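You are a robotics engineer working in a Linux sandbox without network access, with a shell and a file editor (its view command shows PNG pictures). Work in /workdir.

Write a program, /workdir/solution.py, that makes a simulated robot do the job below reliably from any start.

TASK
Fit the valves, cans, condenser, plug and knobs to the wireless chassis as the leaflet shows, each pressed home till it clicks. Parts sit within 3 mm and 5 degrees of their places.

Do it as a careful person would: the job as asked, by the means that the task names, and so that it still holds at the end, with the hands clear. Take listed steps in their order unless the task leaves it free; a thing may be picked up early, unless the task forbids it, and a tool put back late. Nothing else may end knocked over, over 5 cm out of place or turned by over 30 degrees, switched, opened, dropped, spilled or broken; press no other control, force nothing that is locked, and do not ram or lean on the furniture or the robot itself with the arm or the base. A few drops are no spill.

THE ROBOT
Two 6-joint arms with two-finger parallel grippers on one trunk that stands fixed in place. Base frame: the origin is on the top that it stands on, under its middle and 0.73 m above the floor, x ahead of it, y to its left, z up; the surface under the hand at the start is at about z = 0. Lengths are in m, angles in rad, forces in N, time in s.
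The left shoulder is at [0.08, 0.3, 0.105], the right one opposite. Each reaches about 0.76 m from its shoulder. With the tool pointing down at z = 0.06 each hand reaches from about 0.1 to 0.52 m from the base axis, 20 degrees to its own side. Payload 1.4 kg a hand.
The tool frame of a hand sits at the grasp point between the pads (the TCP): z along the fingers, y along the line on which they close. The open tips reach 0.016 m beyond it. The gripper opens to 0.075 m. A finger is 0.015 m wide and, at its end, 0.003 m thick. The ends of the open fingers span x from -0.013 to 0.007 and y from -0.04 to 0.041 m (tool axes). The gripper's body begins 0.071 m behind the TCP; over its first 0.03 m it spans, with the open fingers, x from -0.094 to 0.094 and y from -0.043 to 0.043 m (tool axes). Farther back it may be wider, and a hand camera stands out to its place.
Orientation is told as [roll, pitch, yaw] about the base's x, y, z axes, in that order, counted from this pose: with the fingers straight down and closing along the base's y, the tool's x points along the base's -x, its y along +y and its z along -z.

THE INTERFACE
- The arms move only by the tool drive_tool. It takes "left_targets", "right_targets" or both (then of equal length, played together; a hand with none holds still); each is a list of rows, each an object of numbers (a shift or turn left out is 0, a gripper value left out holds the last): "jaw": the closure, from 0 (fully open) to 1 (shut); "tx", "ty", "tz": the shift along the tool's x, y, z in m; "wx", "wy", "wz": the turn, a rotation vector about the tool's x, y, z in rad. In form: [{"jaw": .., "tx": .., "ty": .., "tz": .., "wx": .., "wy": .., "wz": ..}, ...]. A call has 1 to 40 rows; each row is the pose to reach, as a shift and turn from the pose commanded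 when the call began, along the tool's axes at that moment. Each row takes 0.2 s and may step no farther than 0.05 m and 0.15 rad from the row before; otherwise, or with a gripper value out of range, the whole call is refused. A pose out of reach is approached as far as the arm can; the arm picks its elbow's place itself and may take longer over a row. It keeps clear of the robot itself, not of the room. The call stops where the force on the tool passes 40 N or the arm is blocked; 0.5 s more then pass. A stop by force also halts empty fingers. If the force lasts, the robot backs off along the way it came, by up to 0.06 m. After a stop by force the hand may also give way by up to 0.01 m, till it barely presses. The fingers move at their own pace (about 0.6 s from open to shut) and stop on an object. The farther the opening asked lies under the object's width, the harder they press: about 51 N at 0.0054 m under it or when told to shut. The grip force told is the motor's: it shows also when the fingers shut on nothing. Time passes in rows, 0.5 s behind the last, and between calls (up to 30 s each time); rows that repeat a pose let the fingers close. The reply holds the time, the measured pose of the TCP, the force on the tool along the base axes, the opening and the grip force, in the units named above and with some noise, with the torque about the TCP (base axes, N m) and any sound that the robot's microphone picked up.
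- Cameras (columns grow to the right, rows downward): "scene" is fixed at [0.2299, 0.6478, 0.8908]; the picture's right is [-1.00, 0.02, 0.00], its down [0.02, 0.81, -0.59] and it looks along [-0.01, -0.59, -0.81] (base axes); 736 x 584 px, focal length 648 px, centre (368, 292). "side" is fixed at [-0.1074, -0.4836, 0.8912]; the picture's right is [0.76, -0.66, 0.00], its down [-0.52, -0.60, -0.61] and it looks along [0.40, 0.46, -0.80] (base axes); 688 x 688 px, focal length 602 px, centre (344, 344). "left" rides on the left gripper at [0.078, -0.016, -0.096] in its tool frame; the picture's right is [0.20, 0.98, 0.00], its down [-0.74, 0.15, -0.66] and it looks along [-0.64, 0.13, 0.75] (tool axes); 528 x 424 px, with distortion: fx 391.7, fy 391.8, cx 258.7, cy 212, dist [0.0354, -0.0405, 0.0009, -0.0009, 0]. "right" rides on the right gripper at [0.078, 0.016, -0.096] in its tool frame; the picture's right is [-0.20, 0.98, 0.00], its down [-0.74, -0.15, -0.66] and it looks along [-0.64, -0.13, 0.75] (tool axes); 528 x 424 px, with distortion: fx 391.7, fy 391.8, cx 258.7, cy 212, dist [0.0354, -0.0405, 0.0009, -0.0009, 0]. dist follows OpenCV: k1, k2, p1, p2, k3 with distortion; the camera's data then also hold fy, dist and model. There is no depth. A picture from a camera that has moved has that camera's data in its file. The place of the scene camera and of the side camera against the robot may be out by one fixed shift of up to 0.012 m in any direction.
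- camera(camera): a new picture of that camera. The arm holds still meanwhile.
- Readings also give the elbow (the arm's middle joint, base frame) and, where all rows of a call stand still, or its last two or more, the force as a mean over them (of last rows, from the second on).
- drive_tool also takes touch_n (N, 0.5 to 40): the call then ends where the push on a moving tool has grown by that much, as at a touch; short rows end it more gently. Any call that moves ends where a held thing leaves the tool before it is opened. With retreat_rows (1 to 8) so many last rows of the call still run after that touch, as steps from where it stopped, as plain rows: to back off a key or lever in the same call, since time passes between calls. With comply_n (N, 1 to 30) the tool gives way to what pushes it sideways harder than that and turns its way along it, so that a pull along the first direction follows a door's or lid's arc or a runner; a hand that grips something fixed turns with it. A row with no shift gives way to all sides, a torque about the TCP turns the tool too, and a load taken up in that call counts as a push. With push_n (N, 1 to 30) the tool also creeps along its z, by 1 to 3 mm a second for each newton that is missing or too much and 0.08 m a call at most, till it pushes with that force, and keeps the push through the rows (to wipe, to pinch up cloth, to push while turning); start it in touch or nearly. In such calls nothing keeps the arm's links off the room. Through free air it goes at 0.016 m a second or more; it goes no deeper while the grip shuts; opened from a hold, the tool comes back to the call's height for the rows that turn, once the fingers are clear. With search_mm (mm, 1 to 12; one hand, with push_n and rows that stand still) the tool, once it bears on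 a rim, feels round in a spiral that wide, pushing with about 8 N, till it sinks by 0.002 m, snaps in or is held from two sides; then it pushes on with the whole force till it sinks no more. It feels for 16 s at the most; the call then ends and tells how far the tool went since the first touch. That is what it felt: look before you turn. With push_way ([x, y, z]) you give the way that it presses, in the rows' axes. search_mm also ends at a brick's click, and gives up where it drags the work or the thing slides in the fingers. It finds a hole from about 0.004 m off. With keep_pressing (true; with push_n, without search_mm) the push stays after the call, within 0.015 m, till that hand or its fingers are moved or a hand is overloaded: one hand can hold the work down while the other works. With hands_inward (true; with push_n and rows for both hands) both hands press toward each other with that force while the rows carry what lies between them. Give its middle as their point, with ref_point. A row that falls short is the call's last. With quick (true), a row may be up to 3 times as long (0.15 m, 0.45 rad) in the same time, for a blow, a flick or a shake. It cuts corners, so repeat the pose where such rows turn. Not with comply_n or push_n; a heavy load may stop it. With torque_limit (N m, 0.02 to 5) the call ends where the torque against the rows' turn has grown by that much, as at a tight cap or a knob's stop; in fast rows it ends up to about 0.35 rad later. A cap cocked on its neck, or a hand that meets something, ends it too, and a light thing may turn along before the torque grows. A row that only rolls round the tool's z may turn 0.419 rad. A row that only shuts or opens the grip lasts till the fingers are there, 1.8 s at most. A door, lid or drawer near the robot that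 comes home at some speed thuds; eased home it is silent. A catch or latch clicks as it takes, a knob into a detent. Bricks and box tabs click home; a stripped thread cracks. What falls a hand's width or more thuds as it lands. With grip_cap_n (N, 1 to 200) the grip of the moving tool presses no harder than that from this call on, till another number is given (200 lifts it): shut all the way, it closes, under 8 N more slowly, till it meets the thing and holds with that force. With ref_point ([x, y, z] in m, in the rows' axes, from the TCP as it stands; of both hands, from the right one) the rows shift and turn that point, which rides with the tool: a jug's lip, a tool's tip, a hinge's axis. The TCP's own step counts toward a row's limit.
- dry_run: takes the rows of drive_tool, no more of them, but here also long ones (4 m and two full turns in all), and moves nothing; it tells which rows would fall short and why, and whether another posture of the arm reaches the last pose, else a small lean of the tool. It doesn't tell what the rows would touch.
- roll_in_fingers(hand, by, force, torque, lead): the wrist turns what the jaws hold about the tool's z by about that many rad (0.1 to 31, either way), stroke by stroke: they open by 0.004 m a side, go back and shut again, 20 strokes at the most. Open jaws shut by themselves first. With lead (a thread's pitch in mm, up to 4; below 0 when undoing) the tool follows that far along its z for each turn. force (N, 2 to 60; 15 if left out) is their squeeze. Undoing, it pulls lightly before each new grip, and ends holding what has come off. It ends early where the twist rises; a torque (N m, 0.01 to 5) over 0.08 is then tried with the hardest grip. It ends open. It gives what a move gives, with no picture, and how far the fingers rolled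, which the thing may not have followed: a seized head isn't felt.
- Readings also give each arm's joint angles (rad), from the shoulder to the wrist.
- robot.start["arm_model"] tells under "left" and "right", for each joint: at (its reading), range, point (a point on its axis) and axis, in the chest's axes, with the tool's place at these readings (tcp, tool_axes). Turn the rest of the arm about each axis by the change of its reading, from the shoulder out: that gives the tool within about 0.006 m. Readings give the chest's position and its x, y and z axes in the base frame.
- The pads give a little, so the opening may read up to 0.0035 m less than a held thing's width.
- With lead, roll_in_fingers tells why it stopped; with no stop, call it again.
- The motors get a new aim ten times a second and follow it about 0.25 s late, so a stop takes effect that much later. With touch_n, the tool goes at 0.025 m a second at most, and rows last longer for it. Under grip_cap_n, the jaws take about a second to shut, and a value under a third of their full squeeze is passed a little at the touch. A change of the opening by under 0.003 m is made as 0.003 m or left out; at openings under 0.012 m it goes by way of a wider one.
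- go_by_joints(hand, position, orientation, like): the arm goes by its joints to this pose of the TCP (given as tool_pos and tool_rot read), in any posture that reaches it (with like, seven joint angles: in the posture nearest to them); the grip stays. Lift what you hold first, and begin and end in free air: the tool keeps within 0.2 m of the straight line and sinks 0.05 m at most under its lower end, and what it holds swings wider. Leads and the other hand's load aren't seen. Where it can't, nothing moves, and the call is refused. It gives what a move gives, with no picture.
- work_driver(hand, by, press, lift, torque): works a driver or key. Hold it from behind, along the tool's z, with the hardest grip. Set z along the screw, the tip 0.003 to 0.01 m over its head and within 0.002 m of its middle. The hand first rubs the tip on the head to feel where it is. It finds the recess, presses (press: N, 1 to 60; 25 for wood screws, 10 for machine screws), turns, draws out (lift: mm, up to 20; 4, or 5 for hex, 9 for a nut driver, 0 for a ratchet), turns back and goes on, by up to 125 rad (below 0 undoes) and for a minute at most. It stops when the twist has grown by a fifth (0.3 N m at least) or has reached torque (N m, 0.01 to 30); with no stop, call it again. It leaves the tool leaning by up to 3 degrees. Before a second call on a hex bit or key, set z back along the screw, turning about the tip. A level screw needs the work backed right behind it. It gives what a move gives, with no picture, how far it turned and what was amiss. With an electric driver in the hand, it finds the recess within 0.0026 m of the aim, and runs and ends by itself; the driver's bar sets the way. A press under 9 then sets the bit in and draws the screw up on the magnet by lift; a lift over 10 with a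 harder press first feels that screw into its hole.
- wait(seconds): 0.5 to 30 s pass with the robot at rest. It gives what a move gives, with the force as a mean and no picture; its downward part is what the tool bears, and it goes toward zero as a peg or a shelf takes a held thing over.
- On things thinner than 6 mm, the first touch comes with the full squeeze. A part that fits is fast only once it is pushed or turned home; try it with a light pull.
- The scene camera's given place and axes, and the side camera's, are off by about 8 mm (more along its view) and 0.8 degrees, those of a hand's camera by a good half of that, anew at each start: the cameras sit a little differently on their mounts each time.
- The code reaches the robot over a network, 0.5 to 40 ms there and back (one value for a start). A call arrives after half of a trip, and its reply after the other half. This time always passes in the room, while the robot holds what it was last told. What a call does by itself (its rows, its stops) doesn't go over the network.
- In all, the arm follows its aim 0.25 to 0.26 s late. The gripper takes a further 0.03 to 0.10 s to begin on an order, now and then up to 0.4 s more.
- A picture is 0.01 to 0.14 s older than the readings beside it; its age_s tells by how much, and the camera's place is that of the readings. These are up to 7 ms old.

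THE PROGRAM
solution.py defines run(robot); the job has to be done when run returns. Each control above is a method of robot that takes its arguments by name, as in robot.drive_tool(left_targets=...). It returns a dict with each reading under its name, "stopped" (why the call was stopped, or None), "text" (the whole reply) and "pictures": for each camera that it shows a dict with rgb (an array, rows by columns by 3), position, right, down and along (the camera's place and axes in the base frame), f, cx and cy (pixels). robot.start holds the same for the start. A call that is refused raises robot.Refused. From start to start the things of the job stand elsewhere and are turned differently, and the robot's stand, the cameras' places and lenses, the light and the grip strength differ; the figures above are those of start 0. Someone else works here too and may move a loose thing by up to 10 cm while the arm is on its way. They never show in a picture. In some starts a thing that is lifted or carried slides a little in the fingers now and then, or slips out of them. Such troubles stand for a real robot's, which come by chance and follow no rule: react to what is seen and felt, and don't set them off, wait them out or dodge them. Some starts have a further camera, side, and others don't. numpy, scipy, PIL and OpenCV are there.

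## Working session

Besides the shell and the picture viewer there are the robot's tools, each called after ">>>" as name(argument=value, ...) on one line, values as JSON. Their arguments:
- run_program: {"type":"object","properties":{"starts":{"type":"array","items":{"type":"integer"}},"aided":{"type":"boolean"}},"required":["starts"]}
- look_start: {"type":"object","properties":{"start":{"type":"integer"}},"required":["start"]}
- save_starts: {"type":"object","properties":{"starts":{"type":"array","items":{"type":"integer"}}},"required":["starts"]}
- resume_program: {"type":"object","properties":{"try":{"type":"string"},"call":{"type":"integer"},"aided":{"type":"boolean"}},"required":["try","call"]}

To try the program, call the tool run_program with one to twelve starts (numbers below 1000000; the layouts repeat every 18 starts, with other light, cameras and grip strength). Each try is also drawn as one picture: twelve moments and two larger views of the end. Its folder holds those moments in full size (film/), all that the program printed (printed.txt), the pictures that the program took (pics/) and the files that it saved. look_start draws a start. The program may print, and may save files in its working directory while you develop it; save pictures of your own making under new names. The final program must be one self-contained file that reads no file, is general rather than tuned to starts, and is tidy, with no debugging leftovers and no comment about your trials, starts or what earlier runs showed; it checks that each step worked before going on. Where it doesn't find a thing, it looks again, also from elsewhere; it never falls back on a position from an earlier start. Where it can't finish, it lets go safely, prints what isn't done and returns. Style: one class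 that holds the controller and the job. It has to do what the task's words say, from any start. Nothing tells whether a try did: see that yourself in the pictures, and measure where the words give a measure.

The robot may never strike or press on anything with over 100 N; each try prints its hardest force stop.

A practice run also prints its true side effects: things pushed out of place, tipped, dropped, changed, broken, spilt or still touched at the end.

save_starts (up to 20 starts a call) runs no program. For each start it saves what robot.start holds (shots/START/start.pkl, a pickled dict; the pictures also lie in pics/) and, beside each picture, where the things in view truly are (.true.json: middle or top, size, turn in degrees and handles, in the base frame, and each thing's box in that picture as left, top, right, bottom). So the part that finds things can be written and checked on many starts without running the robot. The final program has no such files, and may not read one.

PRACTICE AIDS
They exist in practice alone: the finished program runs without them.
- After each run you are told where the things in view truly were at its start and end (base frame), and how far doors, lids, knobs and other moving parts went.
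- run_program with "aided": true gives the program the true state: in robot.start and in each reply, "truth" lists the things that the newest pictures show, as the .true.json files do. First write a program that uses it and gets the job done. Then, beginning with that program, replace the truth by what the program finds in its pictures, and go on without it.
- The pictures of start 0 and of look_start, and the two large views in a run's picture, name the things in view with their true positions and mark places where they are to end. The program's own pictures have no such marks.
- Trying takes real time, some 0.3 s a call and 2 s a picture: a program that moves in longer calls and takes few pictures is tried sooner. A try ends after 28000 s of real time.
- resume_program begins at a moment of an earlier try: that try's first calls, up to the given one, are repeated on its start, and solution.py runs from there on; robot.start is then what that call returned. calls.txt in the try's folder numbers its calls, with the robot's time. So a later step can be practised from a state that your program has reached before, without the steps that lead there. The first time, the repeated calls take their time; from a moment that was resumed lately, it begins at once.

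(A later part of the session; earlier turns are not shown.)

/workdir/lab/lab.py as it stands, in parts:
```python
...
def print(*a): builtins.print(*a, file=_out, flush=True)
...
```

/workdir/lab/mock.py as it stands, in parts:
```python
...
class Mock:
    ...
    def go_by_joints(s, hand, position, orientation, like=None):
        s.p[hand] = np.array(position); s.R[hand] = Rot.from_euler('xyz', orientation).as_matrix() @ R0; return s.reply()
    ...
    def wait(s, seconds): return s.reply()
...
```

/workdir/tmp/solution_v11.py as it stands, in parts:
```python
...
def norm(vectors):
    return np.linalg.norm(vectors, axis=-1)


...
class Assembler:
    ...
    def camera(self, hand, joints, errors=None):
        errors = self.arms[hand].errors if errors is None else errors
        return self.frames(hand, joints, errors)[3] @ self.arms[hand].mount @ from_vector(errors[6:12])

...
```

View /workdir/runs/037_start112/film.png

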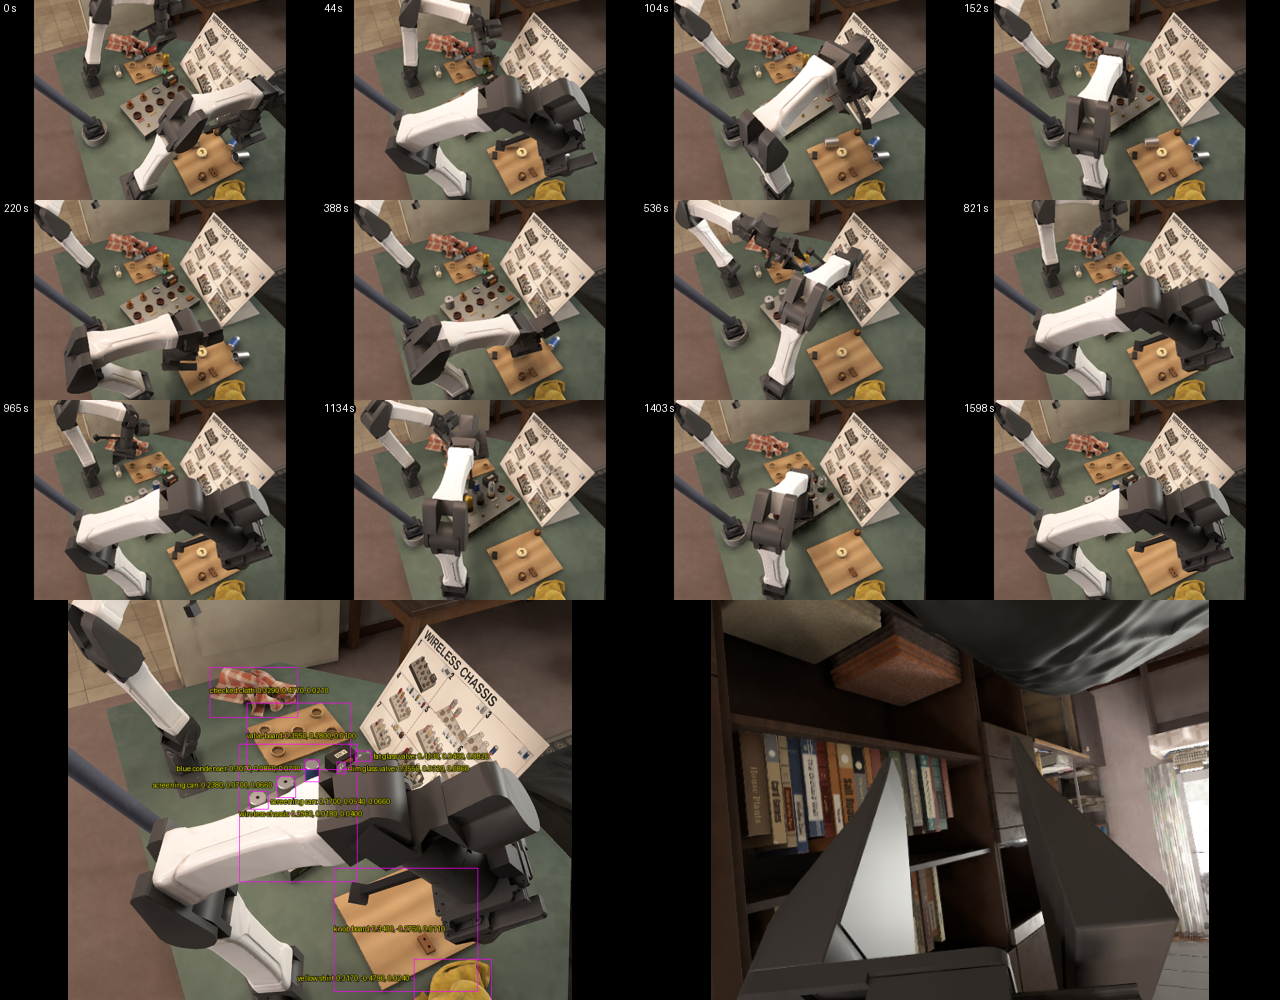

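View /workdir/runs/037_start113/film.png

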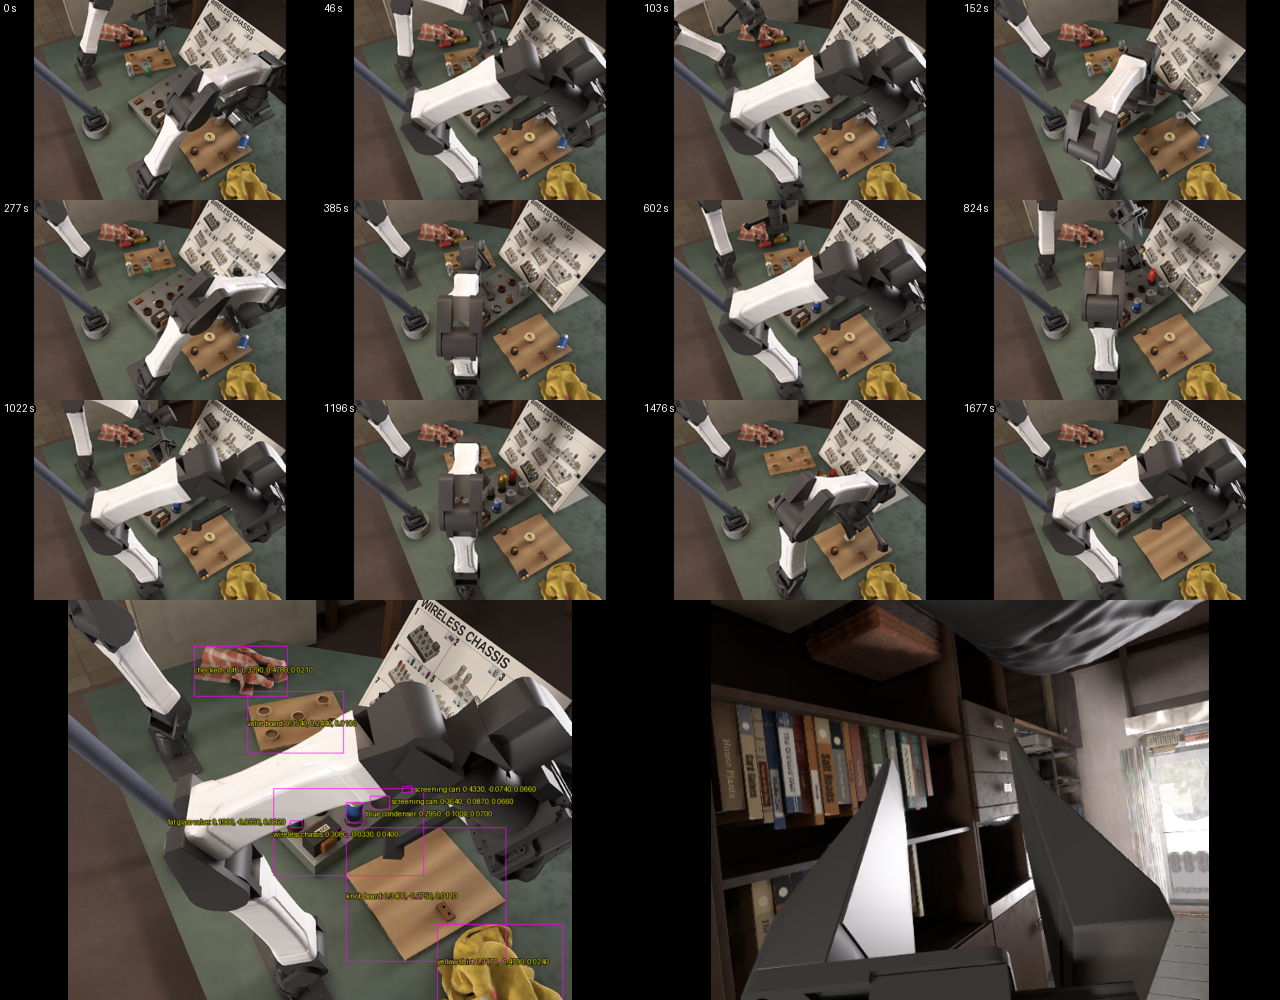

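View /workdir/tmp/last112.png

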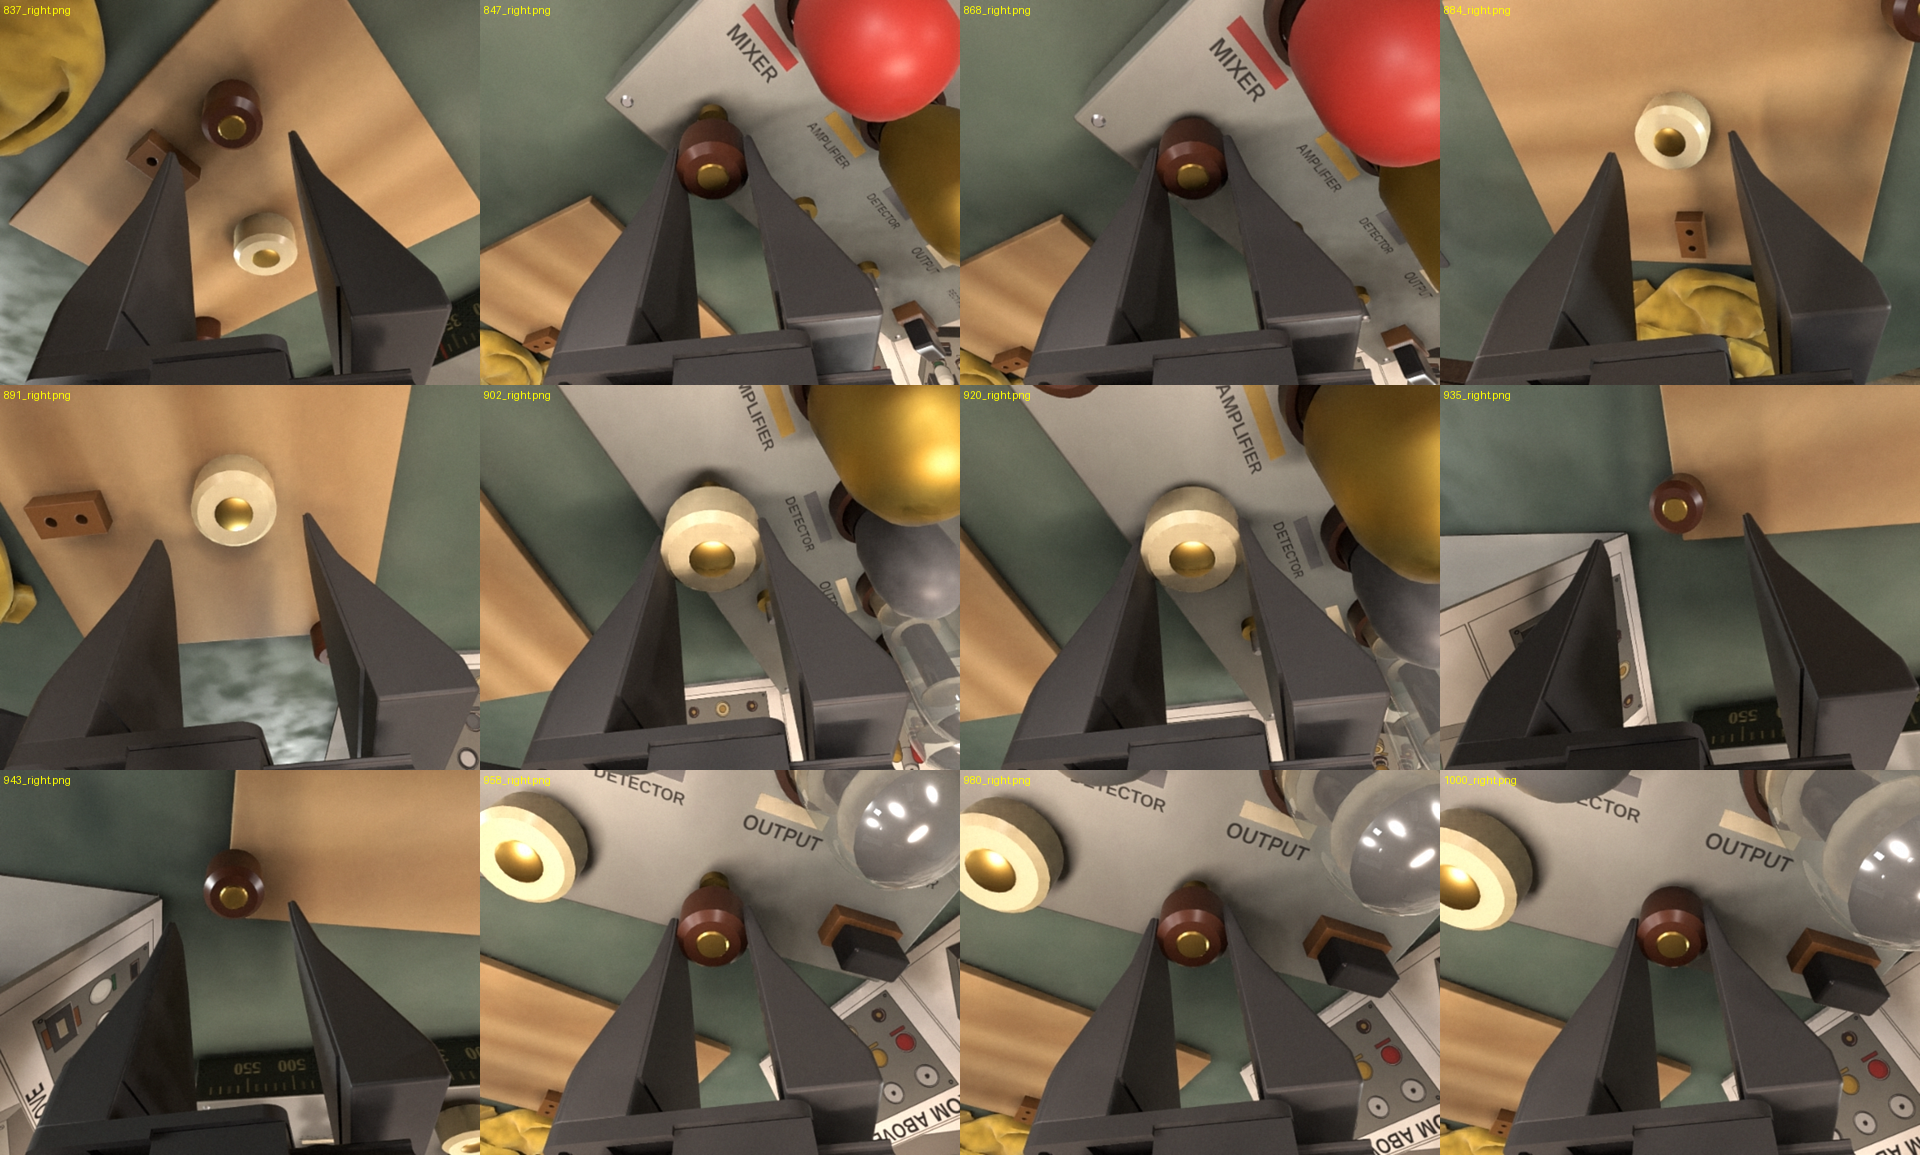

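View /workdir/tmp/last113.png

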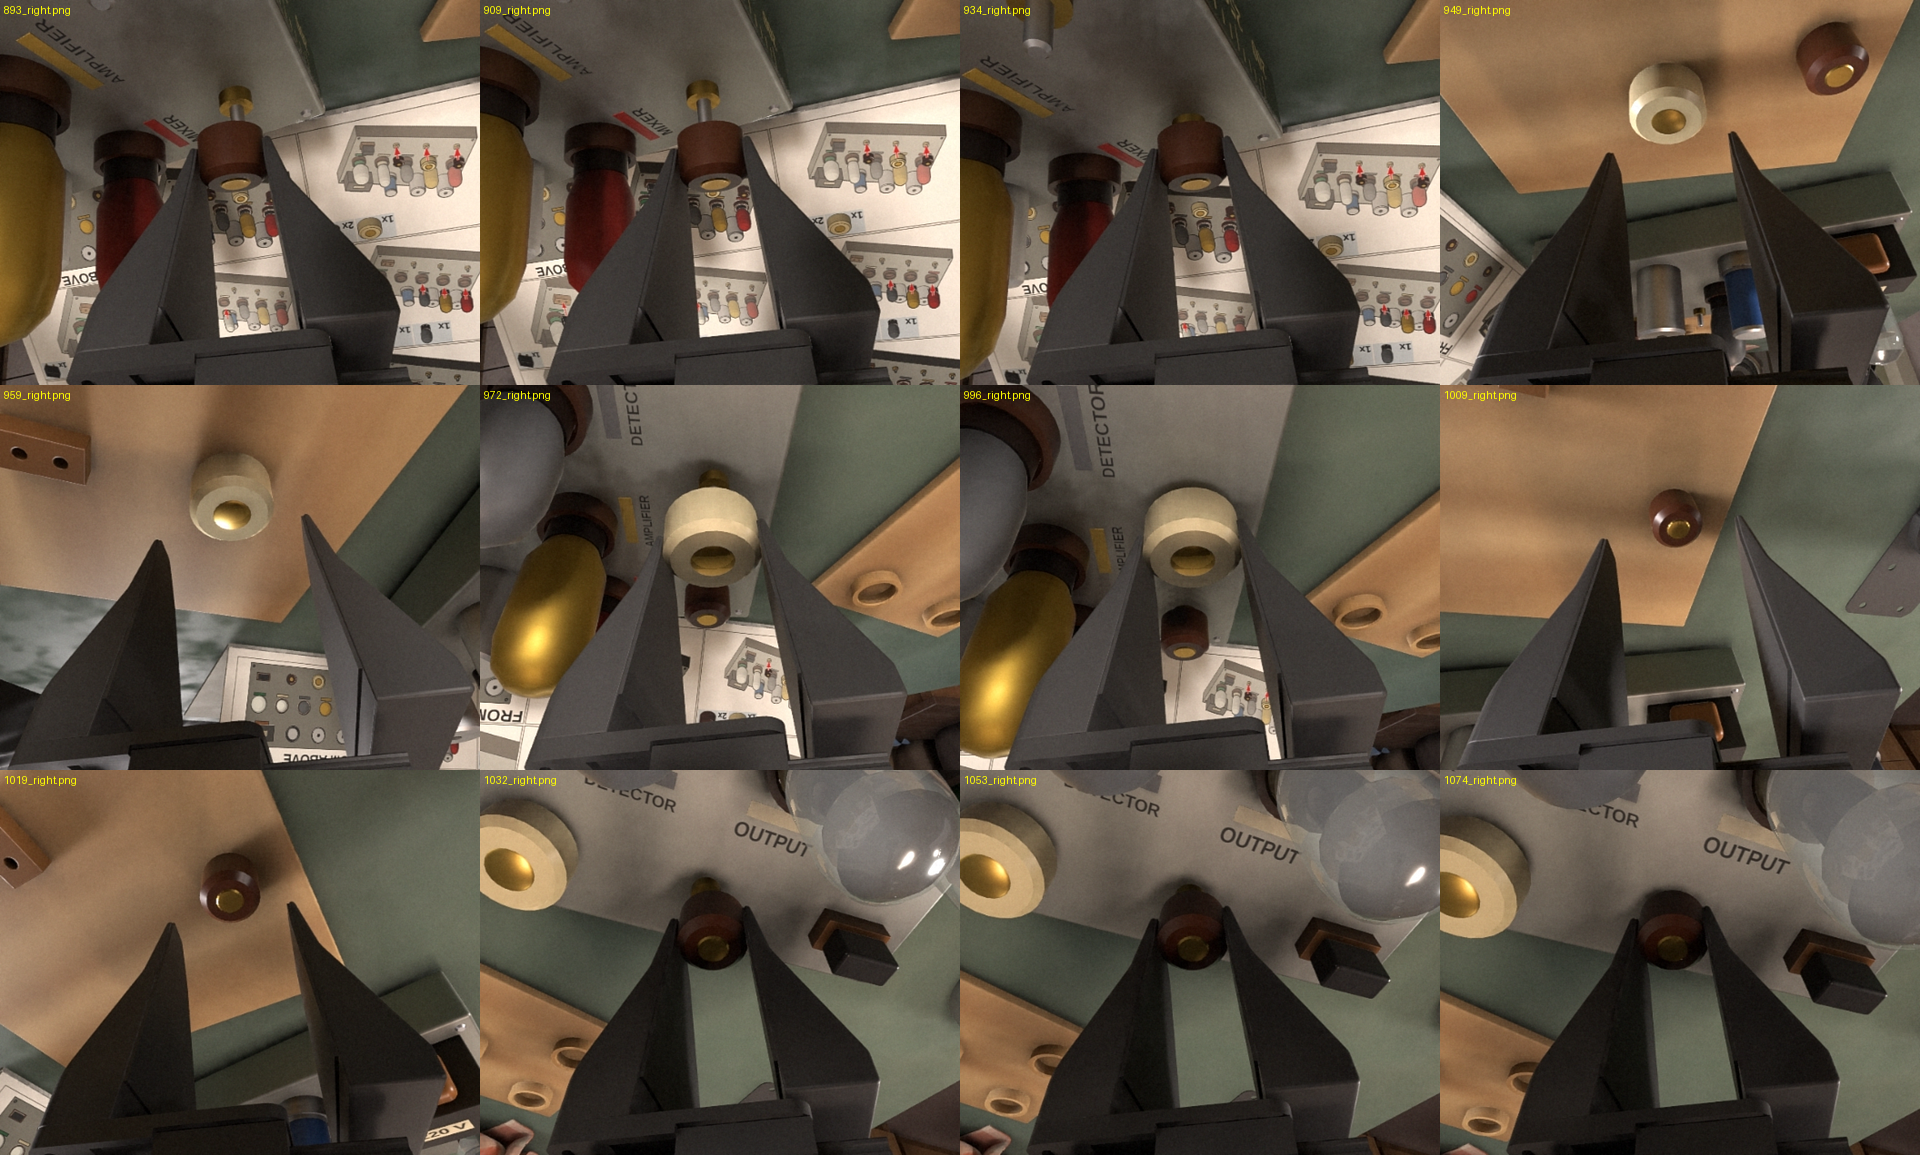

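```bash
cd /workdir
tail -2 runs/037_start112/calls.txt; tail -2 runs/037_start113/calls.txt
cat > solution.py <<'E'
import numpy as np
from scipy.spatial.transform import Rotation as R
def run(robot):
    r = robot.wait(seconds=0.5)
    base = np.array([0.06, -0.3, 0])
    for _ in range(2):
        t = R.from_euler("z", -0.6)
        p = base + t.apply(np.array(r["right_tool_pos"]) - base)
        o = (t * R.from_euler("xyz", r["right_tool_rot"])).as_euler("xyz")
        r = robot.go_by_joints(hand="right", position=p.tolist(), orientation=o.tolist())
    robot.camera(camera="scene")
E
```

```text
942 1593.8 s drive_tool
943 1597.8 s drive_tool
1016 1674.2 s drive_tool
1017 1677.1 s drive_tool
```

>>> resume_program(try="037_start112", call=943)

```text
start 112: the program ran to its end; ended at 1601 s after 4 calls; force stops 1, the hardest at 40 N; side effects: none; picture: runs/038_start112/film.png
truly, at the start (base frame, m): wireless chassis middle [0.296, 0.018, 0.04], turned 13.0 degrees; red valve middle [0.414, 0.385, 0.016], turned 111.0 degrees; gold valve middle [0.431, 0.241, 0.053], turned -88.0 degrees; grey valve middle [0.333, 0.348, 0.025], turned -73.0 degrees; slim glass valve middle [0.198, 0.319, 0.014], turned 175.0 degrees; fat glass valve middle [0.382, 0.213, 0.03], turned 41.0 degrees; screening can middle [0.324, -0.202, 0.029], turned -109.0 degrees; screening can middle [0.463, -0.331, 0.025], turned 37.0 degrees; blue condenser middle [0.475, -0.271, 0.02], turned -32.0 degrees; brown knob middle [0.447, -0.204, 0.02], turned 139.0 degrees; cream knob middle [0.34, -0.255, 0.02], turned -90.0 degrees; brown knob middle [0.294, -0.333, 0.02], turned -27.0 degrees; black voltage plug middle [0.24, -0.217, 0.017], turned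 61.0 degrees; valve board middle [0.355, 0.28, 0.01], turned -88.0 degrees; knob board middle [0.34, -0.275, 0.011], turned -90.0 degrees; checked cloth middle [0.329, 0.477, 0.022], its own corners [[0.297, 0.388, 0.001], [0.412, 0.454, 0.001], [0.427, 0.48, 0.001], [0.192, 0.529, 0.001]], 28% lying open
truly, at the end (base frame, m): wireless chassis middle [0.296, 0.018, 0.04], turned 13.0 degrees; red valve middle [0.178, -0.008, 0.081], turned -91.0 degrees; gold valve middle [0.238, 0.005, 0.085], turned -152.0 degrees; grey valve middle [0.296, 0.018, 0.076], turned -180.0 degrees; slim glass valve middle [0.355, 0.032, 0.086], turned 11.0 degrees; fat glass valve middle [0.413, 0.045, 0.082], turned 146.0 degrees; screening can middle [0.238, 0.07, 0.066], turned -20.0 degrees; screening can middle [0.17, 0.054, 0.066], turned -155.0 degrees; blue condenser middle [0.307, 0.085, 0.07], turned -132.0 degrees; brown knob middle [0.349, -0.036, 0.056], turned -15.0 degrees; cream knob middle [0.276, -0.052, 0.056], turned -97.0 degrees; brown knob middle [0.203, -0.069, 0.056], turned -103.0 degrees; black voltage plug middle [0.422, -0.019, 0.056], turned 13.0 degrees; checked cloth middle [0.329, 0.477, 0.021], its own corners [[0.297, 0.388, 0.001], [0.411, 0.454, 0.001], [0.427, 0.481, 0.001], [0.192, 0.529, 0.002]], 28% lying open; valve board middle [0.355, 0.28, 0.01], turned -88.0 degrees; yellow shirt middle [0.317, -0.479, 0.024], its own corners (two of the hem, then the upper outer ends) [[0.221, -0.466, 0.005], [0.403, -0.391, 0.003], [0.36, -0.454, 0.008], [0.323, -0.534, 0.003]], the middle of its top edge [0.293, -0.413, 0.001], 20% lying open
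```

>>> resume_program(try="037_start113", call=1017)

```text
start 113: the program ran to its end; ended at 1680 s after 4 calls; force stops 2, the hardest at 40 N; side effects: none; picture: runs/039_start113/film.png
truly, at the start (base frame, m): wireless chassis middle [0.308, -0.033, 0.04], turned -169.0 degrees; red valve middle [0.304, 0.392, 0.016], turned 93.0 degrees; gold valve middle [0.387, 0.388, 0.016], turned -101.0 degrees; grey valve middle [0.436, 0.268, 0.044], turned -103.0 degrees; slim glass valve middle [0.237, 0.207, 0.024], turned -19.0 degrees; fat glass valve middle [0.309, 0.183, 0.03], turned -11.0 degrees; screening can middle [0.415, -0.213, 0.036], turned -90.0 degrees; screening can middle [0.471, -0.234, 0.019], turned 94.0 degrees; blue condenser middle [0.431, -0.334, 0.025], turned 38.0 degrees; brown knob middle [0.275, -0.183, 0.02], turned 93.0 degrees; cream knob middle [0.34, -0.255, 0.02], turned -90.0 degrees; brown knob middle [0.263, -0.272, 0.02], turned -143.0 degrees; black voltage plug middle [0.242, -0.358, 0.017], turned 179.0 degrees; valve board middle [0.354, 0.244, 0.01], turned -103.0 degrees; knob board middle [0.34, -0.275, 0.011], turned -90.0 degrees; checked cloth middle [0.329, 0.478, 0.022], its own corners [[0.297, 0.388, 0.001], [0.413, 0.452, 0.001], [0.427, 0.48, 0.001], [0.192, 0.529, 0.001]], 28% lying open
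truly, at the end (base frame, m): wireless chassis middle [0.308, -0.033, 0.04], turned -169.0 degrees; red valve middle [0.426, -0.01, 0.081], turned -141.0 degrees; gold valve middle [0.367, -0.022, 0.085], turned -160.0 degrees; grey valve middle [0.308, -0.033, 0.076], turned -18.0 degrees; slim glass valve middle [0.249, -0.044, 0.086], turned 101.0 degrees; fat glass valve middle [0.19, -0.055, 0.082], turned 151.0 degrees; screening can middle [0.433, -0.074, 0.066], turned 42.0 degrees; screening can middle [0.364, -0.087, 0.066], turned -19.0 degrees; blue condenser middle [0.295, -0.1, 0.07], turned -54.0 degrees; brown knob middle [0.404, 0.05, 0.056], turned 29.0 degrees; cream knob middle [0.331, 0.036, 0.056], turned -94.0 degrees; brown knob middle [0.257, 0.022, 0.056], turned -87.0 degrees; black voltage plug middle [0.183, 0.009, 0.057], turned 11.0 degrees; checked cloth middle [0.329, 0.478, 0.021], its own corners [[0.297, 0.388, 0.001], [0.413, 0.452, 0.001], [0.427, 0.48, 0.001], [0.192, 0.529, 0.002]], 28% lying open; valve board middle [0.354, 0.244, 0.01], turned -103.0 degrees; yellow shirt middle [0.317, -0.479, 0.024], its own corners (two of the hem, then the upper outer ends) [[0.221, -0.466, 0.005], [0.403, -0.391, 0.003], [0.36, -0.454, 0.008], [0.323, -0.534, 0.003]], the middle of its top edge [0.293, -0.413, 0.001], 20% lying open
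```

```bash
cd /workdir; cp tmp/solution_v11.py solution.py; md5sum solution.py runs/036_start100/solution.py runs/037_start117/solution.py; python3 -c "import ast;ast.parse(open('solution.py').read());print('parses')"; wc -l solution.py; tail -3 solution.py; grep -n -i "truth\|open(\|imread\|imwrite\|pickle\|debug\|trial" solution.py
python3 - <<'E'
import numpy as np
for name,(cx,cy,a),p,seat in (("112 knob",(296,18,13),(203,-69,56),(-110,-64,56)),("113 grey",(308,-33,-169),(308,-33,76),(0,0,76))):
    r=np.radians(a); R=np.array([[np.cos(r),-np.sin(r)],[np.sin(r),np.cos(r)]])
    l=np.r_[(np.array(p[:2])-[cx,cy])@R,p[2]]
    print(name,"%.1f mm off"%np.linalg.norm(l-seat))
E
grep -c Trouble runs/03[67]_start*/printed.txt | grep -v ":0"
```

```text
1aac4bcbeea8a8f3e70e32ca8539d8e8  solution.py
1aac4bcbeea8a8f3e70e32ca8539d8e8  runs/036_start100/solution.py
1aac4bcbeea8a8f3e70e32ca8539d8e8  runs/037_start117/solution.py
parses
2113 solution.py

def run(robot):
    Assembler(robot).do_job()
112 knob 0.2 mm off
113 grey 0.0 mm off
runs/036_start100/printed.txt:1
runs/036_start104/printed.txt:1
runs/036_start109/printed.txt:1
runs/037_start116/printed.txt:1
```

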